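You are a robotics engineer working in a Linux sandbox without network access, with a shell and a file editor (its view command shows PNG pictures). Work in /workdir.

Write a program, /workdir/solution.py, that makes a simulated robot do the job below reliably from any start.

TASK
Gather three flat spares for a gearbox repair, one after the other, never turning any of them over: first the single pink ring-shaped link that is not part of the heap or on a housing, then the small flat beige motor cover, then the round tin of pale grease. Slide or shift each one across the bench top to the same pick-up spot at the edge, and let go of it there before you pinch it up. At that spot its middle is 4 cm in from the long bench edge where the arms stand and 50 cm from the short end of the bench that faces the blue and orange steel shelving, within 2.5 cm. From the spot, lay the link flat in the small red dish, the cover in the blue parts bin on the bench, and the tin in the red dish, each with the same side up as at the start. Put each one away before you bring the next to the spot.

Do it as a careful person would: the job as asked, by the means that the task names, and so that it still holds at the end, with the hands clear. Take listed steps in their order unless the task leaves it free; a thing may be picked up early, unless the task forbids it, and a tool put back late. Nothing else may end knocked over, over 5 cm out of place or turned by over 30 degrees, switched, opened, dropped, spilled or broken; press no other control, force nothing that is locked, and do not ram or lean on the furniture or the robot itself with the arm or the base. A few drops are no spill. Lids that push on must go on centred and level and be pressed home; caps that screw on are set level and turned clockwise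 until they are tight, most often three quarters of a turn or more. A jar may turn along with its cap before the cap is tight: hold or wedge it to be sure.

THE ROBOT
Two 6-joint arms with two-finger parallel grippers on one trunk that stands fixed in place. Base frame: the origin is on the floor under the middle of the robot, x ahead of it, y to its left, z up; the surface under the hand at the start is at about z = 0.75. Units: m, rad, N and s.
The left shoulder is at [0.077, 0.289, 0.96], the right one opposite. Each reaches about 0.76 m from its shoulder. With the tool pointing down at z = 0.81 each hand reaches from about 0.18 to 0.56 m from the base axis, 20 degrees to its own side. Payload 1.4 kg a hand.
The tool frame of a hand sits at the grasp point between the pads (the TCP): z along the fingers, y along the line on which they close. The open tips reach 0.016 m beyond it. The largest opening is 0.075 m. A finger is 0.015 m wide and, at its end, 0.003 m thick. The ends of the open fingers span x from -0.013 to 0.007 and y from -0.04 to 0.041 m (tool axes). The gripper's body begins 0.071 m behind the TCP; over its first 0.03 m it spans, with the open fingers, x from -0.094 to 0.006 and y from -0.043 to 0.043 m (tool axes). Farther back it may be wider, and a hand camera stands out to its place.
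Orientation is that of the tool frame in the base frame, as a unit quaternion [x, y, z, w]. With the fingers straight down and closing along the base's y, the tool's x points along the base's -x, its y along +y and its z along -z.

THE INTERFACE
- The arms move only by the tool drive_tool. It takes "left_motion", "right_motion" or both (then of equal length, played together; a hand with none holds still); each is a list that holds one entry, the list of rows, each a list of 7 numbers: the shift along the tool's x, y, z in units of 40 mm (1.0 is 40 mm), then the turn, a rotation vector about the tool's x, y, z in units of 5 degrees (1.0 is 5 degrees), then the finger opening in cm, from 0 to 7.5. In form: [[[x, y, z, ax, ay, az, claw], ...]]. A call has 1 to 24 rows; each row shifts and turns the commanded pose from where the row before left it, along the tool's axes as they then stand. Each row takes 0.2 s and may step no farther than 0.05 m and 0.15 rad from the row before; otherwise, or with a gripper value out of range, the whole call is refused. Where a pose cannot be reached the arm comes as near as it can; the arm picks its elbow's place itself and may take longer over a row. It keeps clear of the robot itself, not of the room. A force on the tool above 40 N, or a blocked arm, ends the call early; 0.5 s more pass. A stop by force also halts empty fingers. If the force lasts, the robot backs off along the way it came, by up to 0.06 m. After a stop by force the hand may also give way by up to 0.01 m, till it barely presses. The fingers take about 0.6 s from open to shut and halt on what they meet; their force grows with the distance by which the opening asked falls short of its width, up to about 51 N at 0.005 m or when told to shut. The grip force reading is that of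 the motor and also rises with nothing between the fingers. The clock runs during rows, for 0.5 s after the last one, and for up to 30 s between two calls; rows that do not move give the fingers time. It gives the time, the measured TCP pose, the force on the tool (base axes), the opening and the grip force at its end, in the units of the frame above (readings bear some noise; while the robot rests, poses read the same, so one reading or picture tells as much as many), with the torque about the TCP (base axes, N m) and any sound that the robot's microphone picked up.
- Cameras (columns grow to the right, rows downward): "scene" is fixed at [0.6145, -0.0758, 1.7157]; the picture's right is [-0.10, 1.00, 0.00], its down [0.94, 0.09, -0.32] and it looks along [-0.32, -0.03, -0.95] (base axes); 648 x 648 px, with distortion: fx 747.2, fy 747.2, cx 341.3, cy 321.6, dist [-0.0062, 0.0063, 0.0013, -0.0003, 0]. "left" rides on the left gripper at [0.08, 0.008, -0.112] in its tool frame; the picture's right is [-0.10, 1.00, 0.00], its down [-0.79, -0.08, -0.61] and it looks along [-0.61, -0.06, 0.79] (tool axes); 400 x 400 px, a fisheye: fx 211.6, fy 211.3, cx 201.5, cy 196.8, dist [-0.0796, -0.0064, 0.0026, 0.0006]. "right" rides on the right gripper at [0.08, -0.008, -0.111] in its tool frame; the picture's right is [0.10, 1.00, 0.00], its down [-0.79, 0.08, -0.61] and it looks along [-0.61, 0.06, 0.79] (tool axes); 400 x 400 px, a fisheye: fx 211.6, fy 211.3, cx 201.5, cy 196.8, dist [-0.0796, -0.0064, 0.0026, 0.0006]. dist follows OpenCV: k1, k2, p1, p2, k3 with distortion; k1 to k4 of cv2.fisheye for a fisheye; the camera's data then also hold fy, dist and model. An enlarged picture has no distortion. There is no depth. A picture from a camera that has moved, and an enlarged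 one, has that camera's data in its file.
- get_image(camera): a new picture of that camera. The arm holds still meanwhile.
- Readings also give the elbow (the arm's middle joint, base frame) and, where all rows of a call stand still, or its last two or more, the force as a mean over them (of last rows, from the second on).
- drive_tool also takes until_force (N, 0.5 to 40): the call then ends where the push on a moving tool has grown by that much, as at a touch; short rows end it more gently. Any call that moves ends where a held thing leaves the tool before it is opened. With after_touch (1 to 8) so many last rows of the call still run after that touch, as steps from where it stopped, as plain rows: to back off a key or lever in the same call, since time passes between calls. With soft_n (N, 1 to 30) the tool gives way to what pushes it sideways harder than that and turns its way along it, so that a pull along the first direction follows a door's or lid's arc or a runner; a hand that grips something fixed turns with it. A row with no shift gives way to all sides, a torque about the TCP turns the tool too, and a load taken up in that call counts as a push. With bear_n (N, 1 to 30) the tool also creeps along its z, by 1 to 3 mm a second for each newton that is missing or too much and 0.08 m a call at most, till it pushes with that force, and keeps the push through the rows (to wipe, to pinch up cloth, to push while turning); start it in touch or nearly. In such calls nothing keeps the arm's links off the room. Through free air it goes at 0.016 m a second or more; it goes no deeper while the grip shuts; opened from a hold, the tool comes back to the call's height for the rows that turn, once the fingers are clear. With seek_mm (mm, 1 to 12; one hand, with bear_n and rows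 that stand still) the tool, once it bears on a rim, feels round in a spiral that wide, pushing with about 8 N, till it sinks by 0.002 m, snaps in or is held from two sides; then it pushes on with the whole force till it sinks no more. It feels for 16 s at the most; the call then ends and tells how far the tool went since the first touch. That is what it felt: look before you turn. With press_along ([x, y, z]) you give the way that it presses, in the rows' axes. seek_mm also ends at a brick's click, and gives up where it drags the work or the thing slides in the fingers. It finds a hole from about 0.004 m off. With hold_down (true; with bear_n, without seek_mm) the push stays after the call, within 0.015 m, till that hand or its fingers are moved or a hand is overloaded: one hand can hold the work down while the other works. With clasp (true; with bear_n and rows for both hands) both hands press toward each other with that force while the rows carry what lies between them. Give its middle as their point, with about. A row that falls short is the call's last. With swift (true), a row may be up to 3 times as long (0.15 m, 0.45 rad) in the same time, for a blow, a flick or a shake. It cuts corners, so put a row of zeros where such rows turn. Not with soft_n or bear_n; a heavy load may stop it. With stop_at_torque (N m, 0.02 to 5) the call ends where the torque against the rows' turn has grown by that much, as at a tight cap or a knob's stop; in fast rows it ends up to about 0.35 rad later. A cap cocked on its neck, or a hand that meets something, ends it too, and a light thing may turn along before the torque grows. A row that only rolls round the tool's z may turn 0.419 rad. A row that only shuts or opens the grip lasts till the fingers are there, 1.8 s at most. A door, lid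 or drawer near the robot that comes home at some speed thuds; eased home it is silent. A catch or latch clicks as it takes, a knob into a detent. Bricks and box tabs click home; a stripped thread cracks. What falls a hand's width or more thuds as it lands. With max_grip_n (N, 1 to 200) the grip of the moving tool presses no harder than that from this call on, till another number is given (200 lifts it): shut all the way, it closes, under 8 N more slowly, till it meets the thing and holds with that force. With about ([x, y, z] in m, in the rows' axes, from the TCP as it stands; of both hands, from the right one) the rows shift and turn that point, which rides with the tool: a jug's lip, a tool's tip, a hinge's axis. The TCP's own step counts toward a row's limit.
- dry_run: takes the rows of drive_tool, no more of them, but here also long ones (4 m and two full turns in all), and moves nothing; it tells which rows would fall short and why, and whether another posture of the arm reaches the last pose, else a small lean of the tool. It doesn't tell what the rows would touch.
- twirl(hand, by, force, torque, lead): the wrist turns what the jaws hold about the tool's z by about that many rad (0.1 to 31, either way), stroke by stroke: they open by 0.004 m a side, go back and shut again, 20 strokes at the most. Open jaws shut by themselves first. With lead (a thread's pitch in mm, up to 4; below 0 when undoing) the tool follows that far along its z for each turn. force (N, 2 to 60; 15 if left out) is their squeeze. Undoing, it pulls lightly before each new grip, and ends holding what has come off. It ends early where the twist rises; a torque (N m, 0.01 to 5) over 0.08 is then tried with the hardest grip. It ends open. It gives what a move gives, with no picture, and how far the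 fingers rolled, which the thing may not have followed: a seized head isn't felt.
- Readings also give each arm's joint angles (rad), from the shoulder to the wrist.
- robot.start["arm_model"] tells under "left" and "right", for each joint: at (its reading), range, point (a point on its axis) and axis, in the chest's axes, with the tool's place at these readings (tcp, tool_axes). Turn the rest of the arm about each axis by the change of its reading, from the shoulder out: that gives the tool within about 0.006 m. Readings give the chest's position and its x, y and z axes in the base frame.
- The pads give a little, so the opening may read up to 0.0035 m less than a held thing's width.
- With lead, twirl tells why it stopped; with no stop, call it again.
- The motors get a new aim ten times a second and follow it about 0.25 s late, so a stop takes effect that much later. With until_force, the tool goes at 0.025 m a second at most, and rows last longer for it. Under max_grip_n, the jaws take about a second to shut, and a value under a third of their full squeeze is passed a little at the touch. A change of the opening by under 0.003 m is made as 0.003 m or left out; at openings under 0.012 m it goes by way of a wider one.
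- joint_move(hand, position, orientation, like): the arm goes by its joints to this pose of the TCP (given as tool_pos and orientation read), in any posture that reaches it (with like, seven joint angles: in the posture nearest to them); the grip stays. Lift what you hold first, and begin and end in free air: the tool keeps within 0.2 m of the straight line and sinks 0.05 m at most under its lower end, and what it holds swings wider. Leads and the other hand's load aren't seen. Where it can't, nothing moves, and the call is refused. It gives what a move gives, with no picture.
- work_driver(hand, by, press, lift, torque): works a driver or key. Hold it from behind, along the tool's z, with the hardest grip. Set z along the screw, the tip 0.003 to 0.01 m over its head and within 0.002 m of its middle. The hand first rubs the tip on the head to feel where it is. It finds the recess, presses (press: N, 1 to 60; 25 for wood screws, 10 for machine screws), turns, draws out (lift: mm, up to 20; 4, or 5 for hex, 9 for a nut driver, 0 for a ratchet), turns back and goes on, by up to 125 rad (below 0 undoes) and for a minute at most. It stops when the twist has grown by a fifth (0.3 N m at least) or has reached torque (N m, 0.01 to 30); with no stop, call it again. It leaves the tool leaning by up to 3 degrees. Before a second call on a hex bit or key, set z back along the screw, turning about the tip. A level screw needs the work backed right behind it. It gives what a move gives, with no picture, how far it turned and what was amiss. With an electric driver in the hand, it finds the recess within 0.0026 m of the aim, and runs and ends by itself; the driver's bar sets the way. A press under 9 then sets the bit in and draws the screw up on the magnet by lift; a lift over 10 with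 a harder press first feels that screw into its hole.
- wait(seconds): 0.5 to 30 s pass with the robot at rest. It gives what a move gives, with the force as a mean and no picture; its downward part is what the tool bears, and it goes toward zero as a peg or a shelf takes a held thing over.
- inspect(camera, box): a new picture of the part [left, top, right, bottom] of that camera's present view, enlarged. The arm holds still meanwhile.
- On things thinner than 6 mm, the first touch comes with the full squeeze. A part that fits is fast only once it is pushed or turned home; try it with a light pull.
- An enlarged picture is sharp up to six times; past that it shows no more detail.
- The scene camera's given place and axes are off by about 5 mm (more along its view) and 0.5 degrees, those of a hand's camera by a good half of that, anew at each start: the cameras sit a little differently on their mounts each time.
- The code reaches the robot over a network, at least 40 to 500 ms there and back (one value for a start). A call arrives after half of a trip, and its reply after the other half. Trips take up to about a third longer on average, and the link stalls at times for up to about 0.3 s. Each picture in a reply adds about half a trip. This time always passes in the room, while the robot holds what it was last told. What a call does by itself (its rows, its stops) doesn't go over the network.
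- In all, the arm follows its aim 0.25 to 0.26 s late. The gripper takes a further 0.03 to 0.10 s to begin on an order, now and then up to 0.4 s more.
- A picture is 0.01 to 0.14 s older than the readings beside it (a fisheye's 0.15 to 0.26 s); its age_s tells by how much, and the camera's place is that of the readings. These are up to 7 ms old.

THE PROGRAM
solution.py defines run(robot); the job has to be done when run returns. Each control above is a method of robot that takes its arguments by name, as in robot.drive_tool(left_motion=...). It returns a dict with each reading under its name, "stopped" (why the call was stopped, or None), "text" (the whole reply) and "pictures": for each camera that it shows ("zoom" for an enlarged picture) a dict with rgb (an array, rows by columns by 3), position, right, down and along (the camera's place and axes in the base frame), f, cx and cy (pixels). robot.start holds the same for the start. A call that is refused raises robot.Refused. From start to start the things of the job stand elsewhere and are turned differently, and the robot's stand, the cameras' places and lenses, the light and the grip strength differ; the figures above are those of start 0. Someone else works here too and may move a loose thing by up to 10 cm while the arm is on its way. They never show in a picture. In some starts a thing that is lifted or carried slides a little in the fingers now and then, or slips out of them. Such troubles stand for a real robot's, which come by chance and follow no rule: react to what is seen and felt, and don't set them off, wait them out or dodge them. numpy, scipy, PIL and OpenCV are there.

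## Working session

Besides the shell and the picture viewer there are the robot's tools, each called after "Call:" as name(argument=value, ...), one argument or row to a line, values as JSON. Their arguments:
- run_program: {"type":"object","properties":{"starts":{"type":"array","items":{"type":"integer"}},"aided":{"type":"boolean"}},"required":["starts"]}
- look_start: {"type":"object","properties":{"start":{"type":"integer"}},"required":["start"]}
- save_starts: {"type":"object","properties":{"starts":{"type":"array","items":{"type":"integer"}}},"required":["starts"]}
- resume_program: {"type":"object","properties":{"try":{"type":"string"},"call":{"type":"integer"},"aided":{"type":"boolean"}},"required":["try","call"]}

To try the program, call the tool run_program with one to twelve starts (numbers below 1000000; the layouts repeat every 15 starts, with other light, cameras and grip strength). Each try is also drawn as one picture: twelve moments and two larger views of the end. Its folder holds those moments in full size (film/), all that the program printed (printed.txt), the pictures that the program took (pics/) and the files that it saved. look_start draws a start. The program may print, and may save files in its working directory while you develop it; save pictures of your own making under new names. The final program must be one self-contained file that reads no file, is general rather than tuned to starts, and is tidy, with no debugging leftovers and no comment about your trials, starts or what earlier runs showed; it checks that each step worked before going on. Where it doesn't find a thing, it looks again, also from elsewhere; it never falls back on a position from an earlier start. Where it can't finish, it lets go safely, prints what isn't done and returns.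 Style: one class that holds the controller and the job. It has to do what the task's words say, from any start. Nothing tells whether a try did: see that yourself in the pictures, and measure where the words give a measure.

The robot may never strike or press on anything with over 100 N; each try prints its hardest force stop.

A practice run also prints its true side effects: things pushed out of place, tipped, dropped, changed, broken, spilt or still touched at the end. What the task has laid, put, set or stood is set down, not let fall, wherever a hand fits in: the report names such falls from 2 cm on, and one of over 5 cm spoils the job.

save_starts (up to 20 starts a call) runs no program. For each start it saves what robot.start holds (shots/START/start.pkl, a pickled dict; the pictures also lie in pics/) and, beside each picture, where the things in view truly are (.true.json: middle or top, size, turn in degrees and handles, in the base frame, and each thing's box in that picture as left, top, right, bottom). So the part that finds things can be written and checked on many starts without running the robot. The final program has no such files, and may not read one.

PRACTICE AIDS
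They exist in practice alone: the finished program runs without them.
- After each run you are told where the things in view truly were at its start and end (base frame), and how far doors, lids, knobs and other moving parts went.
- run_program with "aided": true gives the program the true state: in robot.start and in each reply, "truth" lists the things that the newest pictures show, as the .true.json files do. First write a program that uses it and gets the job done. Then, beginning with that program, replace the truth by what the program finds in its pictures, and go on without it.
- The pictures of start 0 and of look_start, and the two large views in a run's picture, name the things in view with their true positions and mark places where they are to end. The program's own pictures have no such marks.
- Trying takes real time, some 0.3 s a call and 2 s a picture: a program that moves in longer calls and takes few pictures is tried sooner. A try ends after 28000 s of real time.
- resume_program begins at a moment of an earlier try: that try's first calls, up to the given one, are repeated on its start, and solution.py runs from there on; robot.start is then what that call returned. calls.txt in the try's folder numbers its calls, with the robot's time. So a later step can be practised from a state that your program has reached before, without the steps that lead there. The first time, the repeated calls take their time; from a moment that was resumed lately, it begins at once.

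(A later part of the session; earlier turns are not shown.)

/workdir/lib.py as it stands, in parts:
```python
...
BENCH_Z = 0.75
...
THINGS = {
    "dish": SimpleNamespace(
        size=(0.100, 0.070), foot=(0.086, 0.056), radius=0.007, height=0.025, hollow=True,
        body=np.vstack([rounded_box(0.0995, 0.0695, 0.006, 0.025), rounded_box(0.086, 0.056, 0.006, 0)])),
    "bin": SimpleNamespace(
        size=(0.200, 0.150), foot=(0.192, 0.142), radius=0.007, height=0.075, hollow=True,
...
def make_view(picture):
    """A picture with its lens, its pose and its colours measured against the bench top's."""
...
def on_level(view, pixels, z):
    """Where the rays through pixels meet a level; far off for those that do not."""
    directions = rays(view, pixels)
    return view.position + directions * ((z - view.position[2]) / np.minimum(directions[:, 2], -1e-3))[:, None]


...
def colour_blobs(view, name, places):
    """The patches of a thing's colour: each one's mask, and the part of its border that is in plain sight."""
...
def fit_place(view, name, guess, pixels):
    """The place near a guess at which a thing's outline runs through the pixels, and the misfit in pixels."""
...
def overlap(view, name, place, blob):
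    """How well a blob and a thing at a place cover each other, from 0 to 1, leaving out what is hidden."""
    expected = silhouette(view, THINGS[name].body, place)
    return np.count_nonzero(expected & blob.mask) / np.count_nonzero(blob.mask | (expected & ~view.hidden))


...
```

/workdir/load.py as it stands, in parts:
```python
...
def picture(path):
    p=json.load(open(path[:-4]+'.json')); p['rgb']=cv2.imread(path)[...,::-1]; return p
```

```bash
cd /workdir && sed -n 1,340p p3_job.py
```

```text
# ---------------------------------------------------------------- the controller and the job

class SpareGatherer:
    """Drives both arms through the job. A step that fails raises RuntimeError."""

    def __init__(self, robot):
        self.robot = robot
        self.readings = robot.start
        self.places = {}
        self.first_sides = {}
        self.set_down = set()
        self.doubtful_grips = []
        self.edge = None
        self.spot = None
        self.arms = {hand: SimpleNamespace(
            shape=arm_shape(robot.start["arm_model"][hand], robot.start["chest position"]),
            command=self.tool(hand), opening=FULL_OPENING, parked=False, unsure=False,
            shift=np.zeros(3), turn=np.eye(3), camera=self.stated_camera(hand), mount=np.zeros(3)) for hand in SIDES}

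    # ------------------------------------------------------------ the job

    def run(self):
        gathered = set()
        try:
            self.prepare()
            for name, container in ORDER:
                self.gather(name, container)
                gathered.add(name)
        except Exception as trouble:
            print(f"Cannot go on: {trouble}.")
        for hand in SIDES:
            try:
                self.withdraw(hand)
            except (RuntimeError, self.robot.Refused) as trouble:
                print(f"The {hand} hand could not withdraw: {trouble}.")
        for name, container in ORDER:
            done = name in gathered and self.is_in(name, container)
            print(f"The {name} {'lies' if done else 'is NOT put away'} in the {container}.")
            if done and self.places[name][4] != self.first_sides[name]:
                print(f"The {name} does NOT have the same side up as at the start.")

    def prepare(self):
        """Map the bench, calibrate both hands against the map and find the pick-up spot."""
        self.withdraw(*SIDES)
        first_views = [self.survey()[0], *self.calibrate("left"), *self.calibrate("right")]
        self.edge = self.search("the long edge", find_long_edge, first_views)
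        corner = self.search("the short end", lambda views: find_corner(views, self.edge), [])
        inward, along = edge_axes(self.edge)
        self.spot = np.r_[corner + SPOT_FROM_EDGE * inward + SPOT_FROM_END * along, BENCH_Z]

    def gather(self, name, container):
        """Put one spare away by way of the spot; after a mishap, go on from wherever it lies."""
        slid, self.doubtful_grips = False, []
        for steps_left in range(STEPS_PER_SPARE, -1, -1):
            try:
                self.withdraw(*SIDES)
                self.locate({name, container} | THINGS.keys() - self.places.keys())
                if self.is_in(name, container):
                    return
                self.set_down.discard(name)
                if steps_left and slid and distance(self.places[name], self.spot) < SPOT_TOLERANCE:
                    self.put_away(name, container)
                elif steps_left:
                    slid = self.slide_to_spot(name, container)
            except (RuntimeError, self.robot.Refused) as trouble:
                print(f"Trouble with the {name}: {trouble}.")
                slid = False
        raise RuntimeError(f"the {name} did not get into the {container}")

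    def is_in(self, name, container):
        return name in self.places and container_at(self.places[name], self.places) == container

    def slide_to_spot(self, name, container):
        """Slide a spare over the bench to the spot and let go of it; gives False if that took a rescue grip."""
        grip = self.hover_over(name, lambda: self.plan_slide(name, container))
        self.pinch(name, grip)
        hand, arm, (bend, end) = grip.hand, self.arms[grip.hand], grip.path
        end = poses_over(self.spot, end[3:4], end[4], grip.held)[0]
        poses = [*between(grip.pose, bend, 0.016), *between(bend, end, 0.016)]
        floor = self.pose(hand)[2] - arm.shift[2]
        self.move(hand, [raised(self.pose(hand), -0.001)])
        for count, pose in enumerate(poses + [end] * 4, 1 - len(poses)):
            self.drag(hand, pose, floor + arm.shift[2])
            self.places[name] = at_height(under_hand(self.pose(hand), grip.held), BENCH_Z)
            self.check_hold(name, grip)
            if count % 5 == 0:
                self.aligned_view(hand, carried=name)
            if count >= 0 and distance(self.pose(hand), end) < 0.003:
                break
        if grip.hooks:
            self.doubtful_grips.append(grip)
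        else:
            self.release(hand, SLIDE_PLAY)
        return grip.opening == THINGS[name].opening

    def put_away(self, name, container):
        """Pinch a spare up from the spot and set it down in its container."""
        grip = self.hover_over(name, lambda: self.plan_transfer(name, container, self.places[name], {}))
        if distance(self.places[name], self.spot) > SPOT_TOLERANCE + 0.004:
            raise RuntimeError("it is no longer at the spot")
        hand = grip.hand
        self.pinch(name, grip)
        try:
            goal = self.bring_over(name, container, grip)
            self.land(hand, goal)
            self.check_hold(name, grip)
        except RuntimeError:
            if self.holds(name, grip):
                self.carry(name, grip, raised(grip.pose, CARRY_ROOM))
            raise
        self.places[name] = under_hand(self.pose(hand), grip.held)
        self.release(hand, RELEASE_PLAY)
        self.set_down.add(name)
        self.move(hand, [at_height(self.aim(hand), BENCH_Z + THINGS[container].height + HOVER)])
        self.note(self.aligned_view(hand, carried=name), name)

    def bring_over(self, name, container, grip):
        """Carry a spare over its container, as the cameras see it from there; gives the pose for setting down."""
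        for _ in range(4):
            goal, before = self.plan_release(name, container, grip).pose, dict(self.places)
            self.carry(name, grip, raised(goal, THINGS[container].height + CARRY_ROOM - FLOOR_THICKNESS))
            view, seen = self.look_round(grip.hand, carried=name)
            if container not in {*seen, *view.landmarks}:
                raise RuntimeError(f"the {container} is not under the hand")
            if not has_moved(container, before[container], self.places[container], 0.003):
                return goal
        raise RuntimeError(f"the {container} does not stay in its place")

    def hover_over(self, name, plan):
        """Hover over a spare with a grip that fits what the cameras see from there, and give that grip."""
        for _ in range(4):
            grip = plan()
            if grip is None:
                raise RuntimeError("no hand can get at it")
            before = dict(self.places)
            self.travel(grip.hand, raised(grip.pose, HOVER), grip.opening)
            if not (self.note(self.look_round(grip.hand)[0], name) or grip.blind):
                self.doubtful_grips.append(grip)
                raise RuntimeError("the hand's camera does not see it")
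            if not any(has_moved(other, place, self.places[other], 0.006) for other, place in before.items()):
                grip.pose = pinch_pose(name, self.places[name], *grip.pose[3:])
                return grip
        raise RuntimeError("things do not stay in their places")

    def pinch(self, name, grip):
        """Lower the open fingers round a spare, check by the hand's camera where it lies, and shut them on it."""
        hand, thing = grip.hand, THINGS[name]
        self.doubtful_grips.append(grip)
        self.land(hand, self.plan_approach(name, grip), feel=False)
        for leeway in (1, 1, 1.3, 1.6):
            self.land(hand, grip.pose, feel=thing.tip_height == 0)
            if thing.tip_height == 0:
                self.calibrate_by_touch(hand, grip.pose[2])
            before = self.places[name]
            there = grip.blind or grip.hooks or self.note(self.hand_view(hand), name)
            if not there or has_moved(name, before, self.places[name], 0.009):
                raise RuntimeError("it is not between the fingers")
            grip.pose = pinch_pose(name, self.places[name], *grip.pose[3:])
            miss = in_hand(self.pose(hand), grip.pose)[:2]
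            if np.all(np.abs(miss) < leeway * np.array(thing.leeway)):
                self.move(hand, [np.r_[grip.pose[:2], self.aim(hand)[2:]]])
                self.set_opening(hand, 0, max_grip_n=thing.grip)
                self.check_hold(name, grip)
                grip.held[0] += in_hand(self.pose(hand), grip.pose)[0]
                self.doubtful_grips.pop()
                return
            self.move(hand, [raised(self.pose(hand), 0.022)], step=0.01)
        raise RuntimeError("the fingers do not come down round it")

    def carry(self, name, grip, goal):
        """Carry a spare to a pose, no higher than the things on the way ask for."""
        hand = grip.hand
        try:
            self.move(hand, self.plan_carry(name, grip, goal), step=0.016, rest=1)
            self.check_hold(name, grip)
        finally:
            self.places[name] = at_height(under_hand(self.pose(hand), grip.held), BENCH_Z)

    def holds(self, name, grip):
        return grip.hooks or THINGS[name].size[1] - 0.006 < self.gap(grip.hand) < grip.opening - 0.007

    def check_hold(self, name, grip):
        if not self.holds(name, grip):
            raise RuntimeError("the fingers do not hold it")

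    def release(self, hand, play):
        """Ease the push off, open the fingers by some play and lift them; the joints' lag turns round on the way up.

        Fingers that then cannot open further are wedged in a container: they go back down and open less.
        """
        gap = self.gap(hand)
        for opening in (gap + play, gap + play / 2):
            pose, lag = self.pose(hand), np.clip(self.lag(hand), -FREE_LAG, FREE_LAG)
            self.move(hand, [pose])
            self.set_opening(hand, opening)
            self.move(hand, [raised(pose - lag / 2, up) for up in (0.003, HOVER)], step=0.01)
            self.set_opening(hand, opening + 0.012)
            if self.gap(hand) > self.arms[hand].opening - 0.004:
                return
            self.lower(hand, pose, feel=True)
        raise RuntimeError(f"the {hand} hand's fingers are wedged")

    def withdraw(self, *hands):
        """Set down whatever the hands still hold, wherever they meet a surface, and park them."""
        for hand in hands:
            if self.arms[hand].opening == 0 and self.gap(hand) > 0.005:
                self.lower(hand, at_height(self.pose(hand), BENCH_Z), feel=True, depth=0.06)
                self.release(hand, RELEASE_PLAY)
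            self.park(hand)

    # ------------------------------------------------------------ planning

    def others(self, name):
        return {other: place for other, place in self.places.items() if other != name}

    def risks(self, hand, poses, name, gap, held=None, rise=HOVER):
        """For each pose, a cost for coming near other things, the robot's plate or the arm's limits."""
        arm = self.arms[hand]
        costs = strain(arm, poses, rise)
        able = costs < 2 * RISK_LIMIT
        if able.any():
            points = outline(poses[able], name, gap, held)
            room = room_for(poses[able], points, self.others(name))
            plate = prism_distance(points[..., 0] - arm.shift[0] - PLATE_FRONT, points[..., 2] - PLATE_TOP).min(axis=1)
            costs[able] += shortfall(room, 0.012, 0.005) + shortfall(room, 0.03, 0.04) + shortfall(plate, 0.024, 0.005)
        return np.where(able, costs, np.inf)

    def grips(self, name, place, sliding=False):
        """The ways to take hold of a spare, the best first; for sliding, they need not be square to its sides."""
        thing, grips = THINGS[name], []
        for skew in SLIGHT_SKEWS if sliding and name != "tin" else (0,):
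            turns = YAWS if name == "tin" else (skew, skew + np.pi)
            grips += self.rate_grips(name, place, thing.opening, turns, thing.leans, 10 * skew ** 2)
        if sliding and thing.rescue and distance(place, self.spot) > 0.03:
            grips += self.rate_grips(name, place, *thing.rescue, RESCUE_COST)
        return sorted(grips, key=lambda grip: grip.cost)

    def rate_grips(self, name, place, opening, turns, leans, base_cost):
        """The feasible grips of either hand at each turn and lean.

        Those that were tried without sure success cost more, and so do blind ones, which hide the spare from
        the hand's camera behind a wall.
        """
        thing = THINGS[name]
        yaws = wrap(place[3] + place[4] * thing.twist + np.array(turns))
        poses = np.array([pinch_pose(name, place, yaw, lean) for yaw in yaws for lean in leans])
        blinds = room_for(poses, at_poses(poses, SIGHT_LINE), self.others(name)) < 0.003
        for hand in SIDES:
            risks = self.risks(hand, poses, name, opening)
            costs = base_cost + risks + BLIND_COST * blinds + thing.lean_cost * poses[:, 4] ** 2
            for tried in self.doubtful_grips:
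                if tried.hand == hand and tried.opening == opening:
                    costs += 1.5 * (np.linalg.norm(wrap(poses - tried.pose) * [10, 10, 0, 1, 2], axis=1) < 0.4)
            for pose, risk, blind, cost in zip(poses, risks, blinds, costs):
                if risk < RISK_LIMIT:
                    yield SimpleNamespace(hand=hand, pose=pose, held=in_hand(pose, place), opening=opening,
                                          hooks=opening == 0, blind=blind, cost=cost)

    def plan_approach(self, name, grip):
        """The pose just over a spare to come down to; aside, if the fingers might land on something next to it."""
        thing = THINGS[name]
        shifts = np.vstack([by * heading(YAWS) for by in (0, 0.006, 0.012)])
        poses = raised(grip.pose, thing.height - thing.tip_height + 0.008) + np.pad(shifts, ((0, 0), (0, 3)))
        room = room_for(poses, outline(poses, name, grip.opening, None), self.others(name))
        return poses[np.argmin(shortfall(room, 0.015, 0.005) + 20 * np.hypot(*shifts.T))]

    def plan_release(self, name, container, grip):
        """The best pose for setting a held spare down in a container, leaving room for the spares to come."""
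        box, place, thing = THINGS[container], self.places[container], THINGS[name]
        slack = (np.array(box.foot) - thing.size[1]) / 2 - WALL_THICKNESS
        grid = [(x * slack[0], y * slack[1], FLOOR_THICKNESS)
                for x in np.linspace(-0.9, 0.9, 17) for y in np.linspace(-0.8, 0.8, 7)]
        poses = poses_over(put(np.array(grid), place), wrap(place[3] + YAWS), grip.pose[4], grip.held)
        gap = thing.size[1] + RELEASE_PLAY
        costs = self.risks(grip.hand, poses, name, gap, grip.held, box.height + HOVER)
        good = costs <= costs.min() + RISK_LIMIT
        poses, costs = poses[good], costs[good]
        costs += shortfall(room_for(poses, outline(poses, name, gap, None), {container: place}), 0.005, 0.001)
        for later, home in ORDER[ORDER.index((name, container)) + 1:]:
            if home == container:
                offset = (box.foot[0] - THINGS[later].size[0]) / 2 - WALL_THICKNESS - 0.005
                ends = put(np.array([[offset, 0, FLOOR_THICKNESS], [-offset, 0, FLOOR_THICKNESS]]), place)
                foot = load_outline(poses, name, grip.held)
                room = np.maximum(*[room_for(poses, foot, {later: np.r_[end, 0, 1]}) for end in ends])
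                costs += shortfall(room, 0.012, 0.005)
        return SimpleNamespace(pose=poses[costs.argmin()], cost=costs.min())

    def plan_transfer(self, name, container, place, release_costs):
        """The best grip for taking a spare from a place to its container, or None; release_costs is a memo."""
        best = None
        for grip in self.grips(name, place):
            if best and grip.cost >= best.cost:
                break
            key = (grip.hand, grip.pose[4], round(grip.held[0], 4))
            if key not in release_costs:
                release_costs[key] = self.plan_release(name, container, grip).cost
            grip.cost += release_costs[key]
            if best is None or grip.cost < best.cost:
                best = grip
        return best

    def plan_slide(self, name, container):
        """The best grip, with its path, for sliding a spare to the spot so that it can be put away from there."""
        place, release_costs = self.places[name], {}
        transfers = [self.plan_transfer(name, container, np.r_[self.spot, place[3] + turn, place[4]], release_costs)
                     for turn in YAWS]
        later = np.array([transfer.cost if transfer else np.inf for transfer in transfers])
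        options = []
        for grip in self.grips(name, place, sliding=True):
            ends = poses_over(self.spot, grip.pose[3] + YAWS, grip.pose[4], grip.held)
            risks = self.risks(grip.hand, ends, name, grip.opening, grip.held)
            costs = grip.cost + risks + later + 0.2 * np.abs(YAWS)
            options += [(cost, grip, end) for cost, end, risk in zip(costs, ends, risks) if risk < RISK_LIMIT]
        best = None
        for cost, grip, end in sorted(options, key=lambda option: option[0])[:30]:
            if best and cost >= best.cost - 0.5:
                break
            gap = max(grip.opening - SLIDE_PLAY, 0)
            path_cost, path = self.plan_path(
                grip.pose, end, lambda poses: self.risks(grip.hand, poses, name, gap, grip.held))
            if best is None or cost + path_cost < best.cost:
                best = SimpleNamespace(**{**vars(grip), "cost": cost + path_cost, "path": path})
        return best

    def plan_path(self, start, end, risks_at):
        """The best way over the bench from one pose to another by one bend: its cost, the bend and the end."""
        inward = edge_axes(self.edge)[0]
        aside = heading(np.arctan2(end[0] - start[0], start[1] - end[1]))
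        best = (np.inf, None)
        for share, detour in itertools.product((0.5, 0.1, 0.9), DETOURS):
            for turned in (share, 0, 1):
                bend = start + (end - start) * [share, share, share, turned, 0] + np.r_[detour * aside, 0, 0, 0]
                poses = np.vstack([between(start, bend, 0.012), between(bend, end, 0.012)])
                risks = risks_at(poses) + shortfall((poses[:, :2] - self.edge[0, :2]) @ inward, 0.034, 0.005)
                cost = risks.max() + 0.1 * risks.sum() + 0.012 * len(poses)
                if best[1] is None or cost < best[0] - 0.05:
                    best = (cost, np.array([bend, end]))
            if best[0] < 0.5:
                break
```

```bash
cd /workdir && sed -n 340,670p p3_job.py; cat dev_tail.py
```

```text
                break
        return best

    def plan_carry(self, name, grip, goal):
        """Poses that bring a spare to a pose, low and over bare bench, rising only over what is in the way."""
        start = self.pose(grip.hand)
        start = np.r_[start[:2], max(start[2], grip.pose[2] + CARRY_ROOM), start[3], goal[4]]
        bystanders = {other: place for other, place in self.others(name).items()
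                      if container_at(place, self.places) != dict(ORDER)[name]}

        def risks_at(poses):
            shadow = load_outline(poses, name, grip.held) * [1, 1, 0] + [0, 0, BENCH_Z]
            return strain(self.arms[grip.hand], poses, 0) + shortfall(room_for(poses, shadow, bystanders), 0.03, 0.02)

        bend, end = self.plan_path(start, at_height(goal, start[2]), risks_at)[1]
        poses = np.vstack([start, between(start, bend, 0.012), between(bend, end, 0.012)])
        needed = np.r_[poses[:-1, 2], goal[2]]
        for z in np.arange(start[2], TRAVEL_Z + 0.02, 0.004):
            poses[:, 2] = z
            room = room_for(poses, outline(poses, name, THINGS[name].size[1], grip.held), self.others(name))
            needed = np.where(room < CARRY_ROOM - 0.004, np.maximum(needed, z + 0.004), needed)
        steps = np.arange(len(poses))
        poses[:, 2] = (needed - 0.012 * np.maximum(np.abs(steps[:, None] - steps) - 1, 0)).max(axis=1)
        return np.vstack([poses, goal])

    # ------------------------------------------------------------ looking

    def survey(self, carried=None):
        """Look at the bench from above and note what has moved; gives the view and the things in sight."""
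        view = self.scene_view(self.robot.get_image(camera="scene")["pictures"]["scene"])
        seen = set()
        for name in THINGS:
            for blob in self.candidates(view, name)[:3] if name != carried else ():
                if self.still_there(view, name, blob, 0.002) or self.note(self.close_up(view, name, blob.place), name):
                    seen.add(name)
                    break
        return view, seen

    def close_up(self, view, name, place):
        """An enlarged scene view of a thing and some bench top round it."""
        container = container_at(place, self.places)
        if container and not THINGS[name].hollow:
            name, place = container, self.places[container]
        box = box_round(view, place[:3], 0.7 * THINGS[name].size[0] + 0.04)
        return self.scene_view(self.robot.inspect(camera="scene", box=box)["pictures"]["zoom"])

    def scene_view(self, picture):
        """A view from above, in which all that is colourless along the arms counts as hidden."""
        view, start = make_view(picture), self.robot.start
        for hand in SIDES:
            angles = self.readings[f"{hand}_joint angles"]
            joints = joint_points(start["arm_model"][hand], start["chest position"], angles)
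            for inner, outer in zip(joints[2:], joints[3:]):
                link = np.vstack([inner + JOINT_BULK, outer + JOINT_BULK])
                view.hidden |= spanned_by(view, link) & (view.tint < 0.3)
        return view

    def candidates(self, view, name):
        """The blobs that may be a thing; those in easy reach and near its last place come first."""
        blobs = [blob for blob in find(view, name, self.places)
                 if all(overlap(view, other, place, blob) < blob.overlap for other, place in self.others(name).items())]
        for blob in blobs:
            reach = min(distance(blob.place, arm.shape.base) for arm in self.arms.values()) - THINGS[name].size[0] / 2
            away = distance(blob.place, self.places[name]) if name in self.places else abs(blob.place[1]) - 0.18
            blob.score = blob.overlap - 2 * max(reach - 0.53, 0) - 2 * max(away - 0.13, 0)
        return sorted((blob for blob in blobs if blob.score > 0.45), key=lambda blob: -blob.score)

    def still_there(self, view, name, blob, slack):
        """Whether a blob shows a thing at the place that is known."""
        if name not in self.places:
            return False
        return (not has_moved(name, blob.place, self.places[name], slack)
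                or overlap(view, name, self.places[name], blob) > blob.overlap - 0.03)

    def note(self, view, name, slack=0.0):
        """Whether a thing surely shows in a view; its place is taken from there unless it is within the slack."""
        for blob in self.candidates(view, name):
            if slack and self.still_there(view, name, blob, slack):
                return True
            if blob.sure:
                self.update(name, blob.place)
                return True
        return False

    def update(self, name, place):
        """Give a thing a new place; a container takes along what lies in it."""
        for other in self.others(name):
            if self.is_in(other, name):
                old = self.places[name]
                yaw = old[3] + wrap(2 * (place[3] - old[3])) / 2
                self.places[other] = under_hand(np.r_[place[:3], yaw], in_hand(old, self.places[other]))
        self.places[name] = place
        self.first_sides.setdefault(name, place[4])

    def locate(self, names):
        """Find things from above, or else with the hands' cameras; what was set down may lie hidden."""
        missing = names - self.set_down - self.survey()[1]
        if missing:
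            missing -= self.survey()[1]
        views = self.hand_views()
        while missing and (view := next(views, None)):
            missing = {other for other in missing if not self.note(view, other)}
        if missing:
            raise RuntimeError(f"the {' and the '.join(missing)} cannot be seen")

    def search(self, what, finder, views):
        """Add views from the hands until a finder gives a part of the bench."""
        more_views = self.hand_views()
        while not views or (found := finder(views)) is None:
            views.append(next(more_views, None))
            if views[-1] is None:
                raise RuntimeError(f"{what} of the bench is not in sight")
        return found

    def look_round(self, hand, carried=None):
        """Note what has moved, from above and from a hand; gives the hand's view and the things in sight."""
        seen = self.survey(carried)[1]
        view = self.aligned_view(hand, carried)
        for name, place in self.others(carried).items():
            near = distance(place, view.position) < THINGS[name].size[0] / 2 + 0.15
            if near and (THINGS[name].hollow or name not in seen) and self.note(view, name, 0.004):
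                seen.add(name)
        return view, seen

    def hand_views(self):
        """Views of the bench from several poses of either hand."""
        for hand in sorted(SIDES, key=SIDES.get):
            for pose in (OVERVIEW_POSE, *LOOK_POSES):
                self.travel(hand, self.mirrored(hand, pose), FULL_OPENING)
                yield self.aligned_view(hand)

    def hand_view(self, hand):
        """A hand camera's view, set into the map by the readings and the calibration."""
        arm = self.arms[hand]
        view = make_view(self.robot.get_image(camera=hand)["pictures"][hand])
        position, axes = self.tool(hand)
        view.position = position + axes @ (arm.camera + arm.mount)
        tip = position + axes @ TIP_IN_TOOL
        fingers = tip + finger_points(self.gap(hand) + 0.004) @ (axes @ HAND_TO_TOOL).T
        view.white[spanned_by(view, fingers)] = np.nan
        move_view(view, tip, arm.shift, arm.turn)
        return view

    def aligned_view(self, hand, carried=None, error=FINE_ERROR):
        """A hand camera's view fitted to the map by landmarks; the hand's calibration is corrected by that fit."""
        arm, view, pivot = self.arms[hand], self.hand_view(hand), self.pose(hand)[:3]
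        places = {name: place for name, place in self.others(carried).items()
                  if THINGS[name].hollow or not container_at(place, self.places)}
        shift, turn, view.landmarks = fit_camera(view, pivot, places, self.edge, error)
        move_view(view, pivot, shift, turn)
        arm.shift, arm.turn = arm.shift + shift, turn @ arm.turn
        return view

    def calibrate(self, hand):
        """Find how a hand's camera sits and how far its readings are from the map; gives two fitted views."""
        arm, views = self.arms[hand], []
        for pose in LOOK_POSES:
            self.travel(hand, self.mirrored(hand, pose), FULL_OPENING)
            if not arm.mount.any():
                self.measure_mount(hand)
            before = arm.shift, arm.turn
            view = self.aligned_view(hand, error=FINE_ERROR if views else RAW_ERROR)
            if len(view.landmarks) >= 3:
                views.append(view)
            else:
                arm.shift, arm.turn = before
            if len(views) == 2:
                return views
        if not views:
            raise RuntimeError(f"the {hand} hand's camera cannot be fitted to the bench")
        return views

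    def stated_camera(self, hand):
        """The stated position of a hand's camera in its tool frame."""
        position, axes = self.tool(hand)
        return (self.robot.start["pictures"][hand]["position"] - position) @ axes

    def measure_mount(self, hand):
        """Find from the fingertips in its picture how far a hand's camera is from its stated position."""
        position, axes = self.tool(hand)
        view = make_view(self.robot.get_image(camera=hand)["pictures"][hand])
        box = box_round(view, position + axes @ TIP_CORNER_IN_TOOL, 0.05)
        view = make_view(self.robot.inspect(camera=hand, box=box)["pictures"]["zoom"])
        arm, camera = self.arms[hand], camera_from_fingertips(view, axes, self.gap(hand))
        if camera is not None and np.linalg.norm(camera - arm.camera) < 0.015:
            arm.mount = camera - arm.camera

    def calibrate_by_touch(self, hand, z):
        """With the fingertips on the bench at a known height, correct their distance from the hand's camera."""
        arm = self.arms[hand]
        sight = arm.turn @ self.tool(hand)[1] @ SIGHT_IN_TOOL
        further = (z - self.pose(hand)[2]) / sight[2]
        arm.shift, arm.mount = arm.shift + further * sight, arm.mount - further / 2 * SIGHT_IN_TOOL

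    # ------------------------------------------------------------ moving

    @staticmethod
    def mirrored(hand, pose):
        return pose * [1, SIDES[hand], 1, SIDES[hand], 1]

    def tool(self, hand):
        """The position and the axes of a tool as they are read."""
        return (np.array(self.readings[f"{hand}_tool_pos"], float),
                Rotation.from_quat(self.readings[f"{hand}_orientation"]).as_matrix())

    def gap(self, hand):
        return self.readings[f"{hand}_finger_gap"]

    def in_map(self, hand, position, axes):
        arm = self.arms[hand]
        yaw, pitch, _ = Rotation.from_matrix(arm.turn @ axes @ HAND_TO_TOOL).as_euler("ZYX")
        return np.r_[position + axes @ TIP_IN_TOOL + arm.shift, yaw, -pitch]

    def pose(self, hand):
        """Where a hand is."""
        return self.in_map(hand, *self.tool(hand))

    def aim(self, hand):
        """Where a hand is told to be."""
        return self.in_map(hand, *self.arms[hand].command)

    def rows_to(self, hand, pose):
        """The rows that take a hand's command to a pose."""
        arm = self.arms[hand]
        position, axes = arm.command
        new_axes = arm.turn.T @ hand_axes(pose) @ HAND_TO_TOOL
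        arm.command = (pose[:3] - arm.shift - new_axes @ TIP_IN_TOOL, new_axes)
        shift, turn = arm.command[0] - position, Rotation.from_matrix(axes.T @ new_axes).as_rotvec()
        count = int(max(np.linalg.norm(shift) / MAX_SHIFT, np.linalg.norm(turn) / MAX_TURN)) + 1
        turns = Rotation.from_rotvec(np.outer(np.arange(count) / count, turn)).as_matrix()
        return [[*(shift / count @ axes @ so_far / 0.04), *(np.degrees(turn / count) / 5)] for so_far in turns]

    def drive(self, hand, rows, **options):
        """Play rows; where they are cut short or out of reach, the command is only roughly known after that."""
        arm = self.arms[hand]
        arm.parked = False
        for first in range(0, len(rows), MAX_ROWS):
            motion = [[float(value) for value in (*row, arm.opening * 100)] for row in rows[first:first + MAX_ROWS]]
            self.readings = self.robot.drive_tool(**{f"{hand}_motion": [motion]}, **options)
            if self.readings["stopped"] or any("out of reach" in key for key in self.readings):
                arm.command, arm.unsure = self.tool(hand), True
                break
        if reason := self.readings["stopped"]:
            self.readings = self.robot.wait(seconds=1)
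            raise RuntimeError(f"the {hand} hand stopped ({reason})")

    def move(self, hand, goals, step=0.03, rest=0):
        """Send a hand through poses in straight lines, at a step a row."""
        rows = [row for goal in goals for pose in between(self.aim(hand), goal, step)
                for row in self.rows_to(hand, pose)]
        self.drive(hand, rows + [[0] * 6] * rest)

    def set_opening(self, hand, opening, **options):
        self.arms[hand].opening = min(opening, FULL_OPENING)
        self.drive(hand, [[0] * 6] * 2, **options)

    def travel(self, hand, goal, opening):
        """Go to a pose with the other arm parked, by way of a height that clears all things."""
        self.park(next(other for other in SIDES if other != hand))
        self.fly(hand, goal, opening)

    def park(self, hand):
        """Take a hand out of the way; a command that is only roughly known is set anew there."""
        arm = self.arms[hand]
        if not arm.parked:
            self.fly(hand, self.mirrored(hand, PARK_POSE), FULL_OPENING)
        if arm.unsure:
            position, axes = arm.command
            self.readings = self.robot.joint_move(
                hand=hand, position=position.tolist(), orientation=Rotation.from_matrix(axes).as_quat().tolist(),
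                like=list(self.readings[f"{hand}_joint angles"]))
        arm.parked, arm.unsure = True, False

    def fly(self, hand, goal, opening):
        aim = self.aim(hand)
        if aim[2] < TRAVEL_Z - 0.005:
            self.move(hand, [at_height(aim, max(aim[2], BENCH_Z + HOVER)), aloft(aim)], step=0.02)
        self.arms[hand].opening = opening
        self.move(hand, [aloft(goal), goal], rest=1)

    def lag(self, hand):
        """How far a hand's aim is ahead of it."""
        return self.aim(hand) - self.pose(hand)

    def drag(self, hand, goal, floor):
        """Go one step over the bench, aiming lower if the hand floats and higher if it rubs too hard."""
        lag = self.lag(hand)
        rubbing = np.hypot(*lag[:2]) - FREE_LAG[0]
        if rubbing > 0.025:
            raise RuntimeError(f"the {hand} hand is held up")
        floating = max(self.pose(hand)[2] - floor - 0.0005, 0) if rubbing < 0.002 else 0
        rise = np.clip(0.25 * rubbing, -0.0005, 0.003) - floating
        z = np.clip(self.aim(hand)[2] + rise, floor - 0.008, floor + 0.008)
        self.move(hand, [np.r_[goal[:2] + np.clip(lag[:2], -FREE_LAG[:2], FREE_LAG[:2]), z, goal[3:]]], step=0.01)

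    def lower(self, hand, goal, feel, depth=0.015):
        """Lower a hand to a pose in a narrowing funnel; with feel, go on by up to a depth until it meets something.

        The aim is corrected step by step, as the soft joints lag. Gives the height over the pose at the end.
        """
        stalled = False
        for _ in range(40):
            pose, lag = self.pose(hand), self.lag(hand)
            height = pose[2] - goal[2]
            touches = stalled and -lag[2] > (TOUCH_LAG if height < LANDING_SLACK else BLOCKED_LAG)
            if touches or (height < 0.002 and not feel):
                return height
            if height < -depth:
                break
            centred = distance(pose, goal) < 0.003 + 0.12 * height or height < 0.004
            down = np.clip(height / 3, 0.003, 0.003 if stalled else 0.012) if centred else 0.001
            aside = np.clip(lag[:2] + 0.6 * (goal - pose)[:2], -MAX_LAG, MAX_LAG)
            self.move(hand, [np.r_[pose[:2] + aside, pose[2] + lag[2] - down, goal[3:]]], step=0.004)
            stalled = centred and pose[2] - self.pose(hand)[2] < 0.4 * down or lag[2] < -MAX_LAG
        raise RuntimeError(f"the {hand} hand does not meet the surface")

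    def land(self, hand, goal, feel=True):
        """Lower a hand onto a pose, check that nothing holds it up, and ease the push off."""
        if self.lower(hand, goal, feel) > LANDING_SLACK:
            raise RuntimeError(f"the {hand} hand is held up")
        if self.lag(hand)[2] < -TOUCH_LAG:
            self.move(hand, [at_height(self.aim(hand), self.pose(hand)[2] - 0.003)])


def run(robot):
    SpareGatherer(robot).run()


# ================= development only =================
import pickle, time, traceback, functools
NAME={'crank link':'link','motor cover':'cover','grease tin':'tin','reject dish':'dish','pin bin':'bin'}
DEV=[]; CALLS=[]; TRUE={}
def say(*a): DEV.append(' '.join(str(x) for x in a))
def mm(v): return '['+' '.join(f'{x*1000:.1f}' for x in v)+']'
def pp(p): return '['+' '.join(f'{x*1000:.1f}' for x in p[:3])+f' {np.degrees(p[3]):.0f} {np.degrees(p[4]):.0f}]'
def pl(p): return '['+' '.join(f'{x*1000:.1f}' for x in p[:3])+f' {np.degrees(wrap(p[3])):.0f} {p[4]:.0f}]'
def truth(r):
    out=''
    for t in r.get('truth') or []:
        if t['name'] in NAME and 'centre' in t:
            n=NAME[t['name']]; v=np.r_[t['centre'],t.get('yaw',0),t.get('tilt',0)]
            if n not in TRUE or np.abs((v-TRUE[n])*[1000,1000,1000,.5,.5]).max()>0.8:
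                out+=f' |{n} {mm(v[:3])} y{v[3]:.0f} t{v[4]:.0f}'; TRUE[n]=v
        if 'strip' in t['name'] and 'spot' not in TRUE:
            TRUE['spot']=np.array([t['top'][0]-.135+.04,t['top'][1]-.85+.5]); out+=f" |spot {mm(TRUE['spot'])}"
    return out
class Spy:
    def __init__(s,robot): s._r=robot; s.start=robot.start; s.Refused=robot.Refused; s.job=None; CALLS.append(('start',{},robot.start)); say('start',truth(robot.start))
    def __getattr__(s,name):
        def call(**kw):
            r=getattr(s._r,name)(**kw); CALLS.append((name,kw,r)); j=s.job
            if name=='drive_tool':
                h='left' if 'left_motion' in kw else 'right'
                p=j.in_map(h,np.array(r[h+'_tool_pos']),Rotation.from_quat(r[h+'_orientation']).as_matrix())
                say(f'    {len(CALLS)-1} t{r["time_s"]:.0f} {h[0]} n{len(kw[h+"_motion"][0])}',pp(p),'lag',mm((p-j.aim(h))[:3]),f'g{r[h+"_finger_gap"]*1000:.1f}/{r[h+"_grasp_force"]:.0f} F',np.round(r[h+'_wrist_force']).astype(int),r['stopped'] or '',*['SHORT '+str(v) for k,v in r.items() if 'out of reach' in k],truth(r))
            else: say(f'    {len(CALLS)-1} {name}',*kw.values(),truth(r))
            return r
        return call
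def traced(name,show):
    f=getattr(SpareGatherer,name)
    @functools.wraps(f)
    def g(self,*a,**k):
        t=time.process_time()
        if show is None: say('==',name,*[x for x in a if isinstance(x,str)])
        try: r=f(self,*a,**k)
        except RuntimeError as e: say('  !!',name,e); raise
        if show: say('  ',name,show(self,r,*a,**k),f'({time.process_time()-t:.1f}s)')
        return r
    setattr(SpareGatherer,name,g)
def rel(j,n): return pl(j.places[n])+(' d'+mm(j.places[n][:2]-TRUE[n][:2]) if n in TRUE else '')
def crashlog(name):
    f=getattr(SpareGatherer,name)
    def g(self,*a,**k):
        try: return f(self,*a,**k)
        except RuntimeError: raise
        except Exception: say(traceback.format_exc()); raise
    setattr(SpareGatherer,name,g)
crashlog('prepare'); crashlog('gather')
for n in ('slide_to_spot','put_away','pinch','carry','release','withdraw','calibrate','locate'): traced(n,None)
traced('plan_slide',lambda j,r,*a: r and f'{r.hand} {pp(r.pose)} cost {r.cost:.1f} path '+' '.join(pp(p) for p in r.path))
traced('hover_over',lambda j,r,*a: f'{r.hand} {pp(r.pose)} cost {r.cost:.1f}')
traced('plan_approach',lambda j,r,n,g: mm((r-g.pose)[:3]))
traced('prepare',lambda j,r: f'spot {mm(j.spot)} edge {mm(j.edge[:,0])} mounts '+' '.join(mm(a.mount) for a in j.arms.values())+' spot err '+(mm(j.spot[:2]-TRUE['spot']-np.mean([j.places[n][:2]-TRUE[n][:2] for n in ('link','cover') if n in TRUE and n in j.places],axis=0)) if 'spot' in TRUE else ''))
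traced('survey',lambda j,r,*a,**k: ' '.join(f'{n}{"" if n in r[1] else "?"}{rel(j,n)}' for n in j.places))
traced('note',lambda j,r,v,n,*a: f'{n} {a} {r} '+(rel(j,n) if r else '')+' cands '+' '.join(f'{b.overlap:.2f}/{b.share:.2f}/{b.score:.2f}' for b in j.candidates(v,n)))
_av=SpareGatherer.aligned_view
def aligned_view(j,h,*a,**k):
    s0=j.arms[h].shift; v=_av(j,h,*a,**k)
    say('   align',h,','.join(v.landmarks),'d',mm(j.arms[h].shift-s0),'shift',mm(j.arms[h].shift),'turn',np.round(Rotation.from_matrix(j.arms[h].turn).as_rotvec(degrees=True),1)); return v
SpareGatherer.aligned_view=aligned_view
VIEWS=[]
_mk=make_view
def make_view(p):
    v=_mk(p); v.call=len(CALLS)-1; return v
_note=SpareGatherer.note
def note(j,v,n,*a):
    VIEWS.append(('note',v.call,n,v.position,v.axes,dict(j.places),dict(TRUE))); return _note(j,v,n,*a)
SpareGatherer.note=note
_fc=fit_camera
def fit_camera(v,pivot,places,edge,spread):
    VIEWS.append(('fit',v.call,(pivot,edge,spread),v.position,v.axes,dict(places),dict(TRUE))); return _fc(v,pivot,places,edge,spread)
_cbt=SpareGatherer.calibrate_by_touch
def cbt(j,h,z): say('   touch',h,f'dz {(j.pose(h)[2]-z)*1000:.1f}'); _cbt(j,h,z)
SpareGatherer.calibrate_by_touch=cbt
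def run(robot):
    resumed='arm_model' not in robot.start
    if resumed: robot.start.update(RESUME_START); SpareGatherer.stated_camera=lambda j,h: np.array([.08,.008*SIDES[h],-.1115])
    spy=Spy(robot); j=SpareGatherer(spy); spy.job=j
    if resumed:
        for a in j.arms.values(): a.unsure=True
    try: j.run()
    except Exception: say(traceback.format_exc()); print(traceback.format_exc()[-600:])
    finally:
        pickle.dump(VIEWS,open('views.pkl','wb'))
        open('dev.txt','w').write('\n'.join(DEV)+'\n')
        pickle.dump([(n,k,{**r,'pictures':{c:{**p,'rgb':None} for c,p in (r.get('pictures') or {}).items()}}) for n,k,r in CALLS],open('log.pkl','wb'))
RESUME_START={'arm_model': {'left': {'at': [0.58259, 0.35064, 0.0, 1.40429, 1.38509, 1.579, 0.58451], 'range': [[-2.58309, 3.01942], [-1.53589, 2.05949], [0.0, 0.0], [0.03491, 3.05433], [-1.53589, 1.53589], [0.03491, 3.10669], [-2.05949, 2.05949]], 'point': [[0.06, 0.3, -0.0409], [0.0767, 0.289, 0.0], [0.0767, 0.289, 0.0], [0.1524, 0.2391, 0.2479], [0.3627, 0.1006, 0.2621], [0.3958, 0.0788, 0.1881], [0.363, 0.1007, 0.1528]], 'axis': [[0.0, 0.0, -1.0], [0.5501, 0.8351, 0.0], [0.0, 0.0, 0.0], [0.5501, 0.8351, 0.0], [0.5501, 0.8351, 0.0], [0.8351, -0.5501, 0.0015], [-0.0057, -0.0059, 1.0]], 'slides': [False, False, False, False, False, False, False], 'tcp': [0.3198, 0.1014, 0.0215], 'tool_axes': [[-1.0, -0.0019, -0.0058], [-0.0019, 1.0, 0.0059], [0.0057, 0.0059, -1.0]]}, 'right': {'at': [0.29252, 0.24784, 0.0, 1.54182, 1.35525, 1.56678, 0.29304], 'range': [[-2.58309, 3.01942], [-1.53589, 2.05949], [0.0, 0.0], [0.03491, 3.05433], [-1.53589, 1.53589], [0.03491, 3.10669], [-2.05949, 2.05949]], 'point': [[0.06, -0.3, -0.0409], [0.0791, -0.2942, 0.0], [0.0791, -0.2942, 0.0], [0.1412, -0.2755, 0.2559], [0.3826, -0.2028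, 0.2613], [0.4202, -0.1915, 0.1872], [0.3823, -0.2028, 0.152]], 'axis': [[0.0, 0.0, 1.0], [-0.2883, 0.9575, 0.0], [0.0, 0.0, 0.0], [-0.2883, 0.9575, 0.0], [-0.2883, 0.9575, 0.0], [-0.9575, -0.2883, 0.0033], [-0.0044, 0.0029, -1.0]], 'slides': [False, False, False, False, False, False, False], 'tcp': [0.3377, -0.2024, 0.0212], 'tool_axes': [[-1.0, 0.0005, 0.0044], [0.0005, 1.0, 0.0029], [-0.0044, 0.0029, -1.0]]}}, 'chest position': [0.0001, 0.0002, 0.9601]}
```

```bash
cd /workdir && cat load.py t_occl.py t_occl2.py t_edge5.py; cat judge.py; cat summ.py
```

```text
import pickle,glob,os,json,cv2,numpy as np
NAME={'crank link':'link','motor cover':'cover','grease tin':'tin','reject dish':'dish','pin bin':'bin'}
def frames(run):
    """(call index, kind, camera, path, last readings, truth, start)"""
    L=pickle.load(open(run+'/log.pkl','rb'))
    files=sorted([f for f in glob.glob(run+'/pics/*.png') if not os.path.basename(f).startswith('000')],key=lambda f:int(os.path.basename(f).split('_')[0]))
    calls=[i for i,(n,k,r) in enumerate(L) if n in('get_image','inspect')]
    if len(files)!=len(calls): return
    F=dict(zip(calls,files)); last=L[0][2]; T={}
    for i,(n,k,r) in enumerate(L):
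        if 'left_joint angles' in r: last=r
        for t in r.get('truth') or []:
            if t['name'] in NAME and 'centre' in t: T[NAME[t['name']]]=np.r_[t['centre'],t.get('yaw',0)]
        if i in F: yield i,n,k['camera'],F[i],last,dict(T),L[0][2]
def picture(path):
    p=json.load(open(path[:-4]+'.json')); p['rgb']=cv2.imread(path)[...,::-1]; return p
import sys
from load import *
import lib as new, final_candidate_3 as old
from lib import *
from multiprocessing import Pool
def fake(M,R,S,places):
    j=M.SpareGatherer.__new__(M.SpareGatherer); j.readings=R; j.robot=SimpleNamespace(start=S); j.places=dict(places)
    j.arms={h:SimpleNamespace(shape=arm_shape(S['arm_model'][h],S['chest position'])) for h in SIDES}; return j
def one(run):
    cv2.setNumThreads(0); out=[]; off={}; rng=np.random.default_rng(1)
    for i,n,cam,f,R,T,S in frames(run):
        if cam!='scene' or len(T)<5 or 'arm_model' not in S or 'left_joint angles' not in R: continue
        over=max(abs(abs(R[h+'_tool_pos'][1])-0.45) for h in SIDES)>0.06 and i>12
        if not off or (not over and len(off)<5):
            if n=='inspect' or over: continue
            v=old.make_view(picture(f))
            for name in THINGS:
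                for b in old.find(v,name,{}):
                    if name not in off and b.overlap>.7 and distance(b.place,T[name])<.03: off[name]=(b.place-np.r_[T[name][:2],0,np.radians(T[name][3]),0])
            continue
        if not over: continue
        P={k:o+np.r_[T[k][:2],0,np.radians(T[k][3]),0] for k,o in off.items()}
        p=picture(f)
        for mode,M in (('old',old),('new',new)):
            j=fake(M,R,S,P); v=j.scene_view(p) if M is new else M.make_view(p)
            for name in P:
                if name=='link': continue
                if not THINGS[name].hollow and (T[name][2]>0.77 or container_at(P[name],P)): continue
                if n=='inspect' and np.abs(project(v,P[name][:3])[0]-324).max()>150: continue
                blobs=list(M.find(v,name,P)); M_find=M.find; M.find=lambda *a: blobs
                for moved in (0,1):
                    j.places=dict(P)
                    if moved: j.places[name]=P[name]+np.r_[np.random.default_rng(i).uniform(.02,.1)*heading(i*2.4),0,0,0]
                    ok=j.note(v,name,0.002); q=j.places[name]
                    err=max(distance(q,P[name]),abs(wrap(2*(q[3]-P[name][3]))/2)*(name!='tin')*THINGS[name].size[0]/2)
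                    b=j.candidates(v,name)[:1]
                    out.append((name,moved,mode,ok,err,run[5:],os.path.basename(f),[round(getattr(x,k,0),2) for x in b for k in('overlap','share','lead')]))
                M.find=M_find
    return out
if __name__=='__main__':
    runs=[r for r in sorted(glob.glob('runs/0[123]*')) if os.path.exists(r+'/log.pkl') and r[5:8] in('019','020','021','022','023','024','033','036')]
    with Pool(2) as P: res=sum(P.map(one,runs,1),[])
    pickle.dump(res,open('/tmp/occl.pkl','wb')); print(len(runs),len(res))
import pickle,collections,numpy as np
S=collections.defaultdict(list)
for x in pickle.load(open('/tmp/occl.pkl','rb')): S[x[:3]].append(x[3:])
for k in sorted(S):
    s=[x for x in S[k] if x[0]]; e=np.array([x[1] for x in s])*1000
    print(k,len(S[k]),'seen',len(s),'>3mm',(e>3).sum(),'>6mm',(e>6).sum(),'>12',(e>12).sum())
    for x in sorted(s,key=lambda x:-x[1])[:4]:
        if x[1]>.006: print(f'      {x[1]*1000:.0f}',*x[2:])
import sys
from load import *
from lib import *
def first_views(run):
    F={i:(f,R,T,S,cam,n) for i,n,cam,f,R,T,S in frames(run)}
    if not F: return []
    i0=min(F); V=[('scene',make_view(picture(F[i0][0])))]
    for kind,call,arg,pos,axes,places,TR in pickle.load(open(run+'/views.pkl','rb')):
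        if kind=='fit' and arg[1] is None:
            v=make_view(picture(F[call][0])); v.position,v.axes=pos,axes
            sh,tu,lm=fit_camera(v,arg[0],places,None,arg[2]); move_view(v,arg[0],sh,tu)
            if len(lm)>=3: V.append((F[call][4],v))
    return V
if __name__=='__main__':
  for run in sys.argv[1:]:
    for cam,v in first_views(run):
        P=on_level(v,long_edge_pixels(v),BENCH_Z)
        if len(P): l=np.polyfit(P[:,1],P[:,0],1); print(cam,len(P),'y',(P[:,1].min()*1000).round(),(P[:,1].max()*1000).round(),'x mean',(P[:,0].mean()*1000).round(1),'slope',np.degrees(l[0]).round(2))
        else: print(cam,0)
"""judge.py RUNDIR... : from the scene pictures of a run, where each spare was seen lying free, against the true spot"""
import sys, json, glob, re, os, numpy as np, cv2
from lib import *
NAME={'crank link':'link','motor cover':'cover','grease tin':'tin','reject dish':'dish','pin bin':'bin'}
def pic(path):
    p=json.load(open(path[:-4]+'.json')); p['rgb']=cv2.imread(path)[...,::-1]; return make_view(p)
for run in sys.argv[1:]:
    s=int(run.rstrip('/').split('start')[-1]); t=json.load(open(f'shots/{s%15}/pics/000_scene.true.json')); t=t if isinstance(t,list) else t['things']
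    T={NAME[x['name']]:np.array((x.get('centre') or x['top'])[:2]) for x in t if x['name'] in NAME}
    strip=[x['top'] for x in t if 'strip' in x['name']][0]; spot=np.array([strip[0]-.095,strip[1]-.35])
    files=sorted(glob.glob(run+'/pics/*_scene.png'),key=lambda f:int(os.path.basename(f).split('_')[0]))
    v=pic(files[1]); P={}
    for n in THINGS:
        b=[b for b in find(v,n,P) if n in T and distance(b.place,T[n])<0.05]
        if b: P[n]=max(b,key=lambda b:b.overlap).place
    offs=np.array([P[n][:2]-T[n] for n in('link','cover','tin') if n in P]); off=np.median(offs,axis=0)
    last={}
    for f in files[1:]:
        v=pic(f)
        for n in('link','cover','tin'):
            for b in find(v,n,{k:P[k] for k in('dish','bin') if k in P}):
                d=b.place[:2]-off-spot
                if b.overlap>0.6 and b.share>0.8 and np.hypot(*d)<0.06 and all(overlap(v,o,np.r_[b.place[:3],a,1],b)<b.overlap for o in('cover','tin') if o!=n for a in(0,.8,1.6,2.4)):
                    last.setdefault(n,[]).append((int(os.path.basename(f).split('_')[0]),int(round(np.hypot(*d)*1000))))
    print(os.path.basename(run.rstrip('/')),'offset spread',np.round(np.ptp(offs,axis=0)*1000).astype(int),' | '.join(f'{n} '+' '.join(f'{d}mm@{c}' for c,d in last.get(n,[])[-3:]) for n in('link','cover','tin')))
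"""summ.py RUNDIR... : judge aided runs from the truth in their logs"""
import sys, pickle, re, numpy as np
NAME={'crank link':'link','motor cover':'cover','grease tin':'tin','reject dish':'dish','pin bin':'bin'}
REST={'link':.752,'cover':.756,'tin':.760}
for run in sys.argv[1:]:
    L=pickle.load(open(run+'/log.pkl','rb')); dev=open(run+'/dev.txt').read().split('\n')
    T={}; H=[]; spot=None; first={}
    for n,k,r in L:
        for t in r.get('truth') or []:
            if t['name'] in NAME and 'centre' in t:
                T[NAME[t['name']]]=np.r_[t['centre'],t.get('yaw',0),t.get('tilt',0)]; first.setdefault(NAME[t['name']],T[NAME[t['name']]])
            if 'strip' in t['name']: spot=np.array([t['top'][0]-.095,t['top'][1]-.35])
        H.append(dict(T))
    phase=None; call=0; segs=[]
    for line in dev:
        m=re.match(r'    (\d+) ',line)
        if m:
            call=int(m.group(1))
            if segs: segs[-1]['end']=call
        elif line.startswith('== slide_to_spot') or line.startswith('== put_away'): segs.append(dict(kind=line.split()[1],name=line.split()[2],start=call,end=call,rel=None,pinch=None,bad=''))
        elif line.startswith('== release') and segs and segs[-1]['rel'] is None: segs[-1]['rel']=call
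        elif line.startswith('== withdraw') and segs and 'stop' not in segs[-1]: segs[-1]['stop']=call
        elif line.startswith('  !! slide_to') or line.startswith('  !! put_away'): segs[-1]['bad']=line[5:].split(' ',1)[1][:70]
    out=[]
    for s in segs:
        n=s['name']; ks=[k for k in range(s['start'],s.get('stop',s['end'])+1) if n in H[k]]; a=np.array([H[k][n] for k in ks])
        if s['bad']: out.append(f"  {s['kind'][:3]} {n} @{s['start']} !! {s['bad']} -> {np.round(a[-1][:3]*1000)} t{a[-1][4]:.0f}"); continue
        if s['kind'].startswith('slide'):
            out.append(f"  sli {n} err {np.linalg.norm(a[-1,:2]-spot)*1000 if spot is not None else -1:.0f} lift {(a[:,2].max()-REST[n])*1000:.0f} tilt {a[:,4].max():.0f}")
        else:
            b=H[s['rel']+1][n]; out.append(f"  put {n} drop {(b[2]-a[-1,2])*1000:.0f} z {a[-1,2]*1000:.0f} t{a[-1,4]:.0f}/{a[:,4].max():.0f}")
    def loc(n,c):
        d=T[n][:2]-T[c][:2]; y=np.radians(T[c][3]); return f'{n} {(d[0]*np.cos(y)+d[1]*np.sin(y))*1000:.0f},{(d[1]*np.cos(y)-d[0]*np.sin(y))*1000:.0f},z{T[n][2]*1000:.0f},t{T[n][4]:.0f}'
    F=max(np.linalg.norm(r[h+'_wrist_force']) for n,k,r in L for h in('left','right') if h+'_wrist_force' in r)
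    print(run.split('/')[-1],f't{[r for n,k,r in L if "time_s" in r][-1]["time_s"]:.0f} F{F:.0f} |',loc('link','dish'),loc('cover','bin'),loc('tin','dish'),'| moved',*[f'{c} {np.linalg.norm(T[c][:2]-first[c][:2])*1000:.0f}/{T[c][3]-first[c][3]:.0f}' for c in('dish','bin')],'SHORT' if any('SHORT' in l for l in dev) else '')
    print('   '+''.join(o if '!!' not in o else '\n   '+o+'\n   ' for o in out))
```

```bash
cd /workdir && cat > t_lead.py <<'EOF'
import sys
from load import *
from lib import *
import lib
def show(path,name):
    v=make_view(picture(path)); thing=THINGS[name]
    for blob in colour_blobs(v,name,{}):
        flat = on_level(v, blob.border, BENCH_Z + thing.height)
        middle, sides, angle = cv2.minAreaRect(np.float32(flat[:, :2]))
        if not (0.15 < middle[0] < 0.8 and abs(middle[1]) < 0.5 and 0.6 < max(sides) / thing.size[0] < 1.7): continue
        yaw = np.radians(angle + 90 * (sides[0] < sides[1]))
        fits=[fit_place(v,name,np.array([*middle,BENCH_Z,yaw+t,1]),blob.plain) for t in (0,np.pi/2)]
        print(path,name,[(np.round(p[:2]*1000).tolist(),round(np.degrees(p[3])),round(m,2),round(overlap(v,name,p,blob),2)) for p,m in fits])
for f in ('runs/040_start246/pics/005_zoom.png','runs/040_start246/pics/031_zoom.png','runs/037_start1034/pics/190_zoom.png'):
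    for n in('dish','bin'): show(f,n)
EOF
python t_lead.py; ls runs/040_start246/pics | head -20
```

```text
runs/040_start246/pics/005_zoom.png dish [([558.0, 59.0], 0, 1.03, np.float64(0.98)), ([558.0, 59.0], 180, 1.03, np.float64(0.98))]
runs/040_start246/pics/031_zoom.png dish [([558.0, 59.0], 0, 1.01, np.float64(0.98)), ([558.0, 59.0], 180, 1.01, np.float64(0.98))]
runs/037_start1034/pics/190_zoom.png bin [([579.0, -160.0], 3, 1.15, np.float64(0.76)), ([605.0, -184.0], 93, 1.56, np.float64(0.69))]
000_left.json
000_left.png
000_right.json
000_right.png
000_scene.json
000_scene.png
004_scene.json
004_scene.png
005_zoom.json
005_zoom.png
006_zoom.json
006_zoom.png
007_zoom.json
007_zoom.png
008_zoom.json
008_zoom.png
009_zoom.json
009_zoom.png
012_left.json
012_left.png
```

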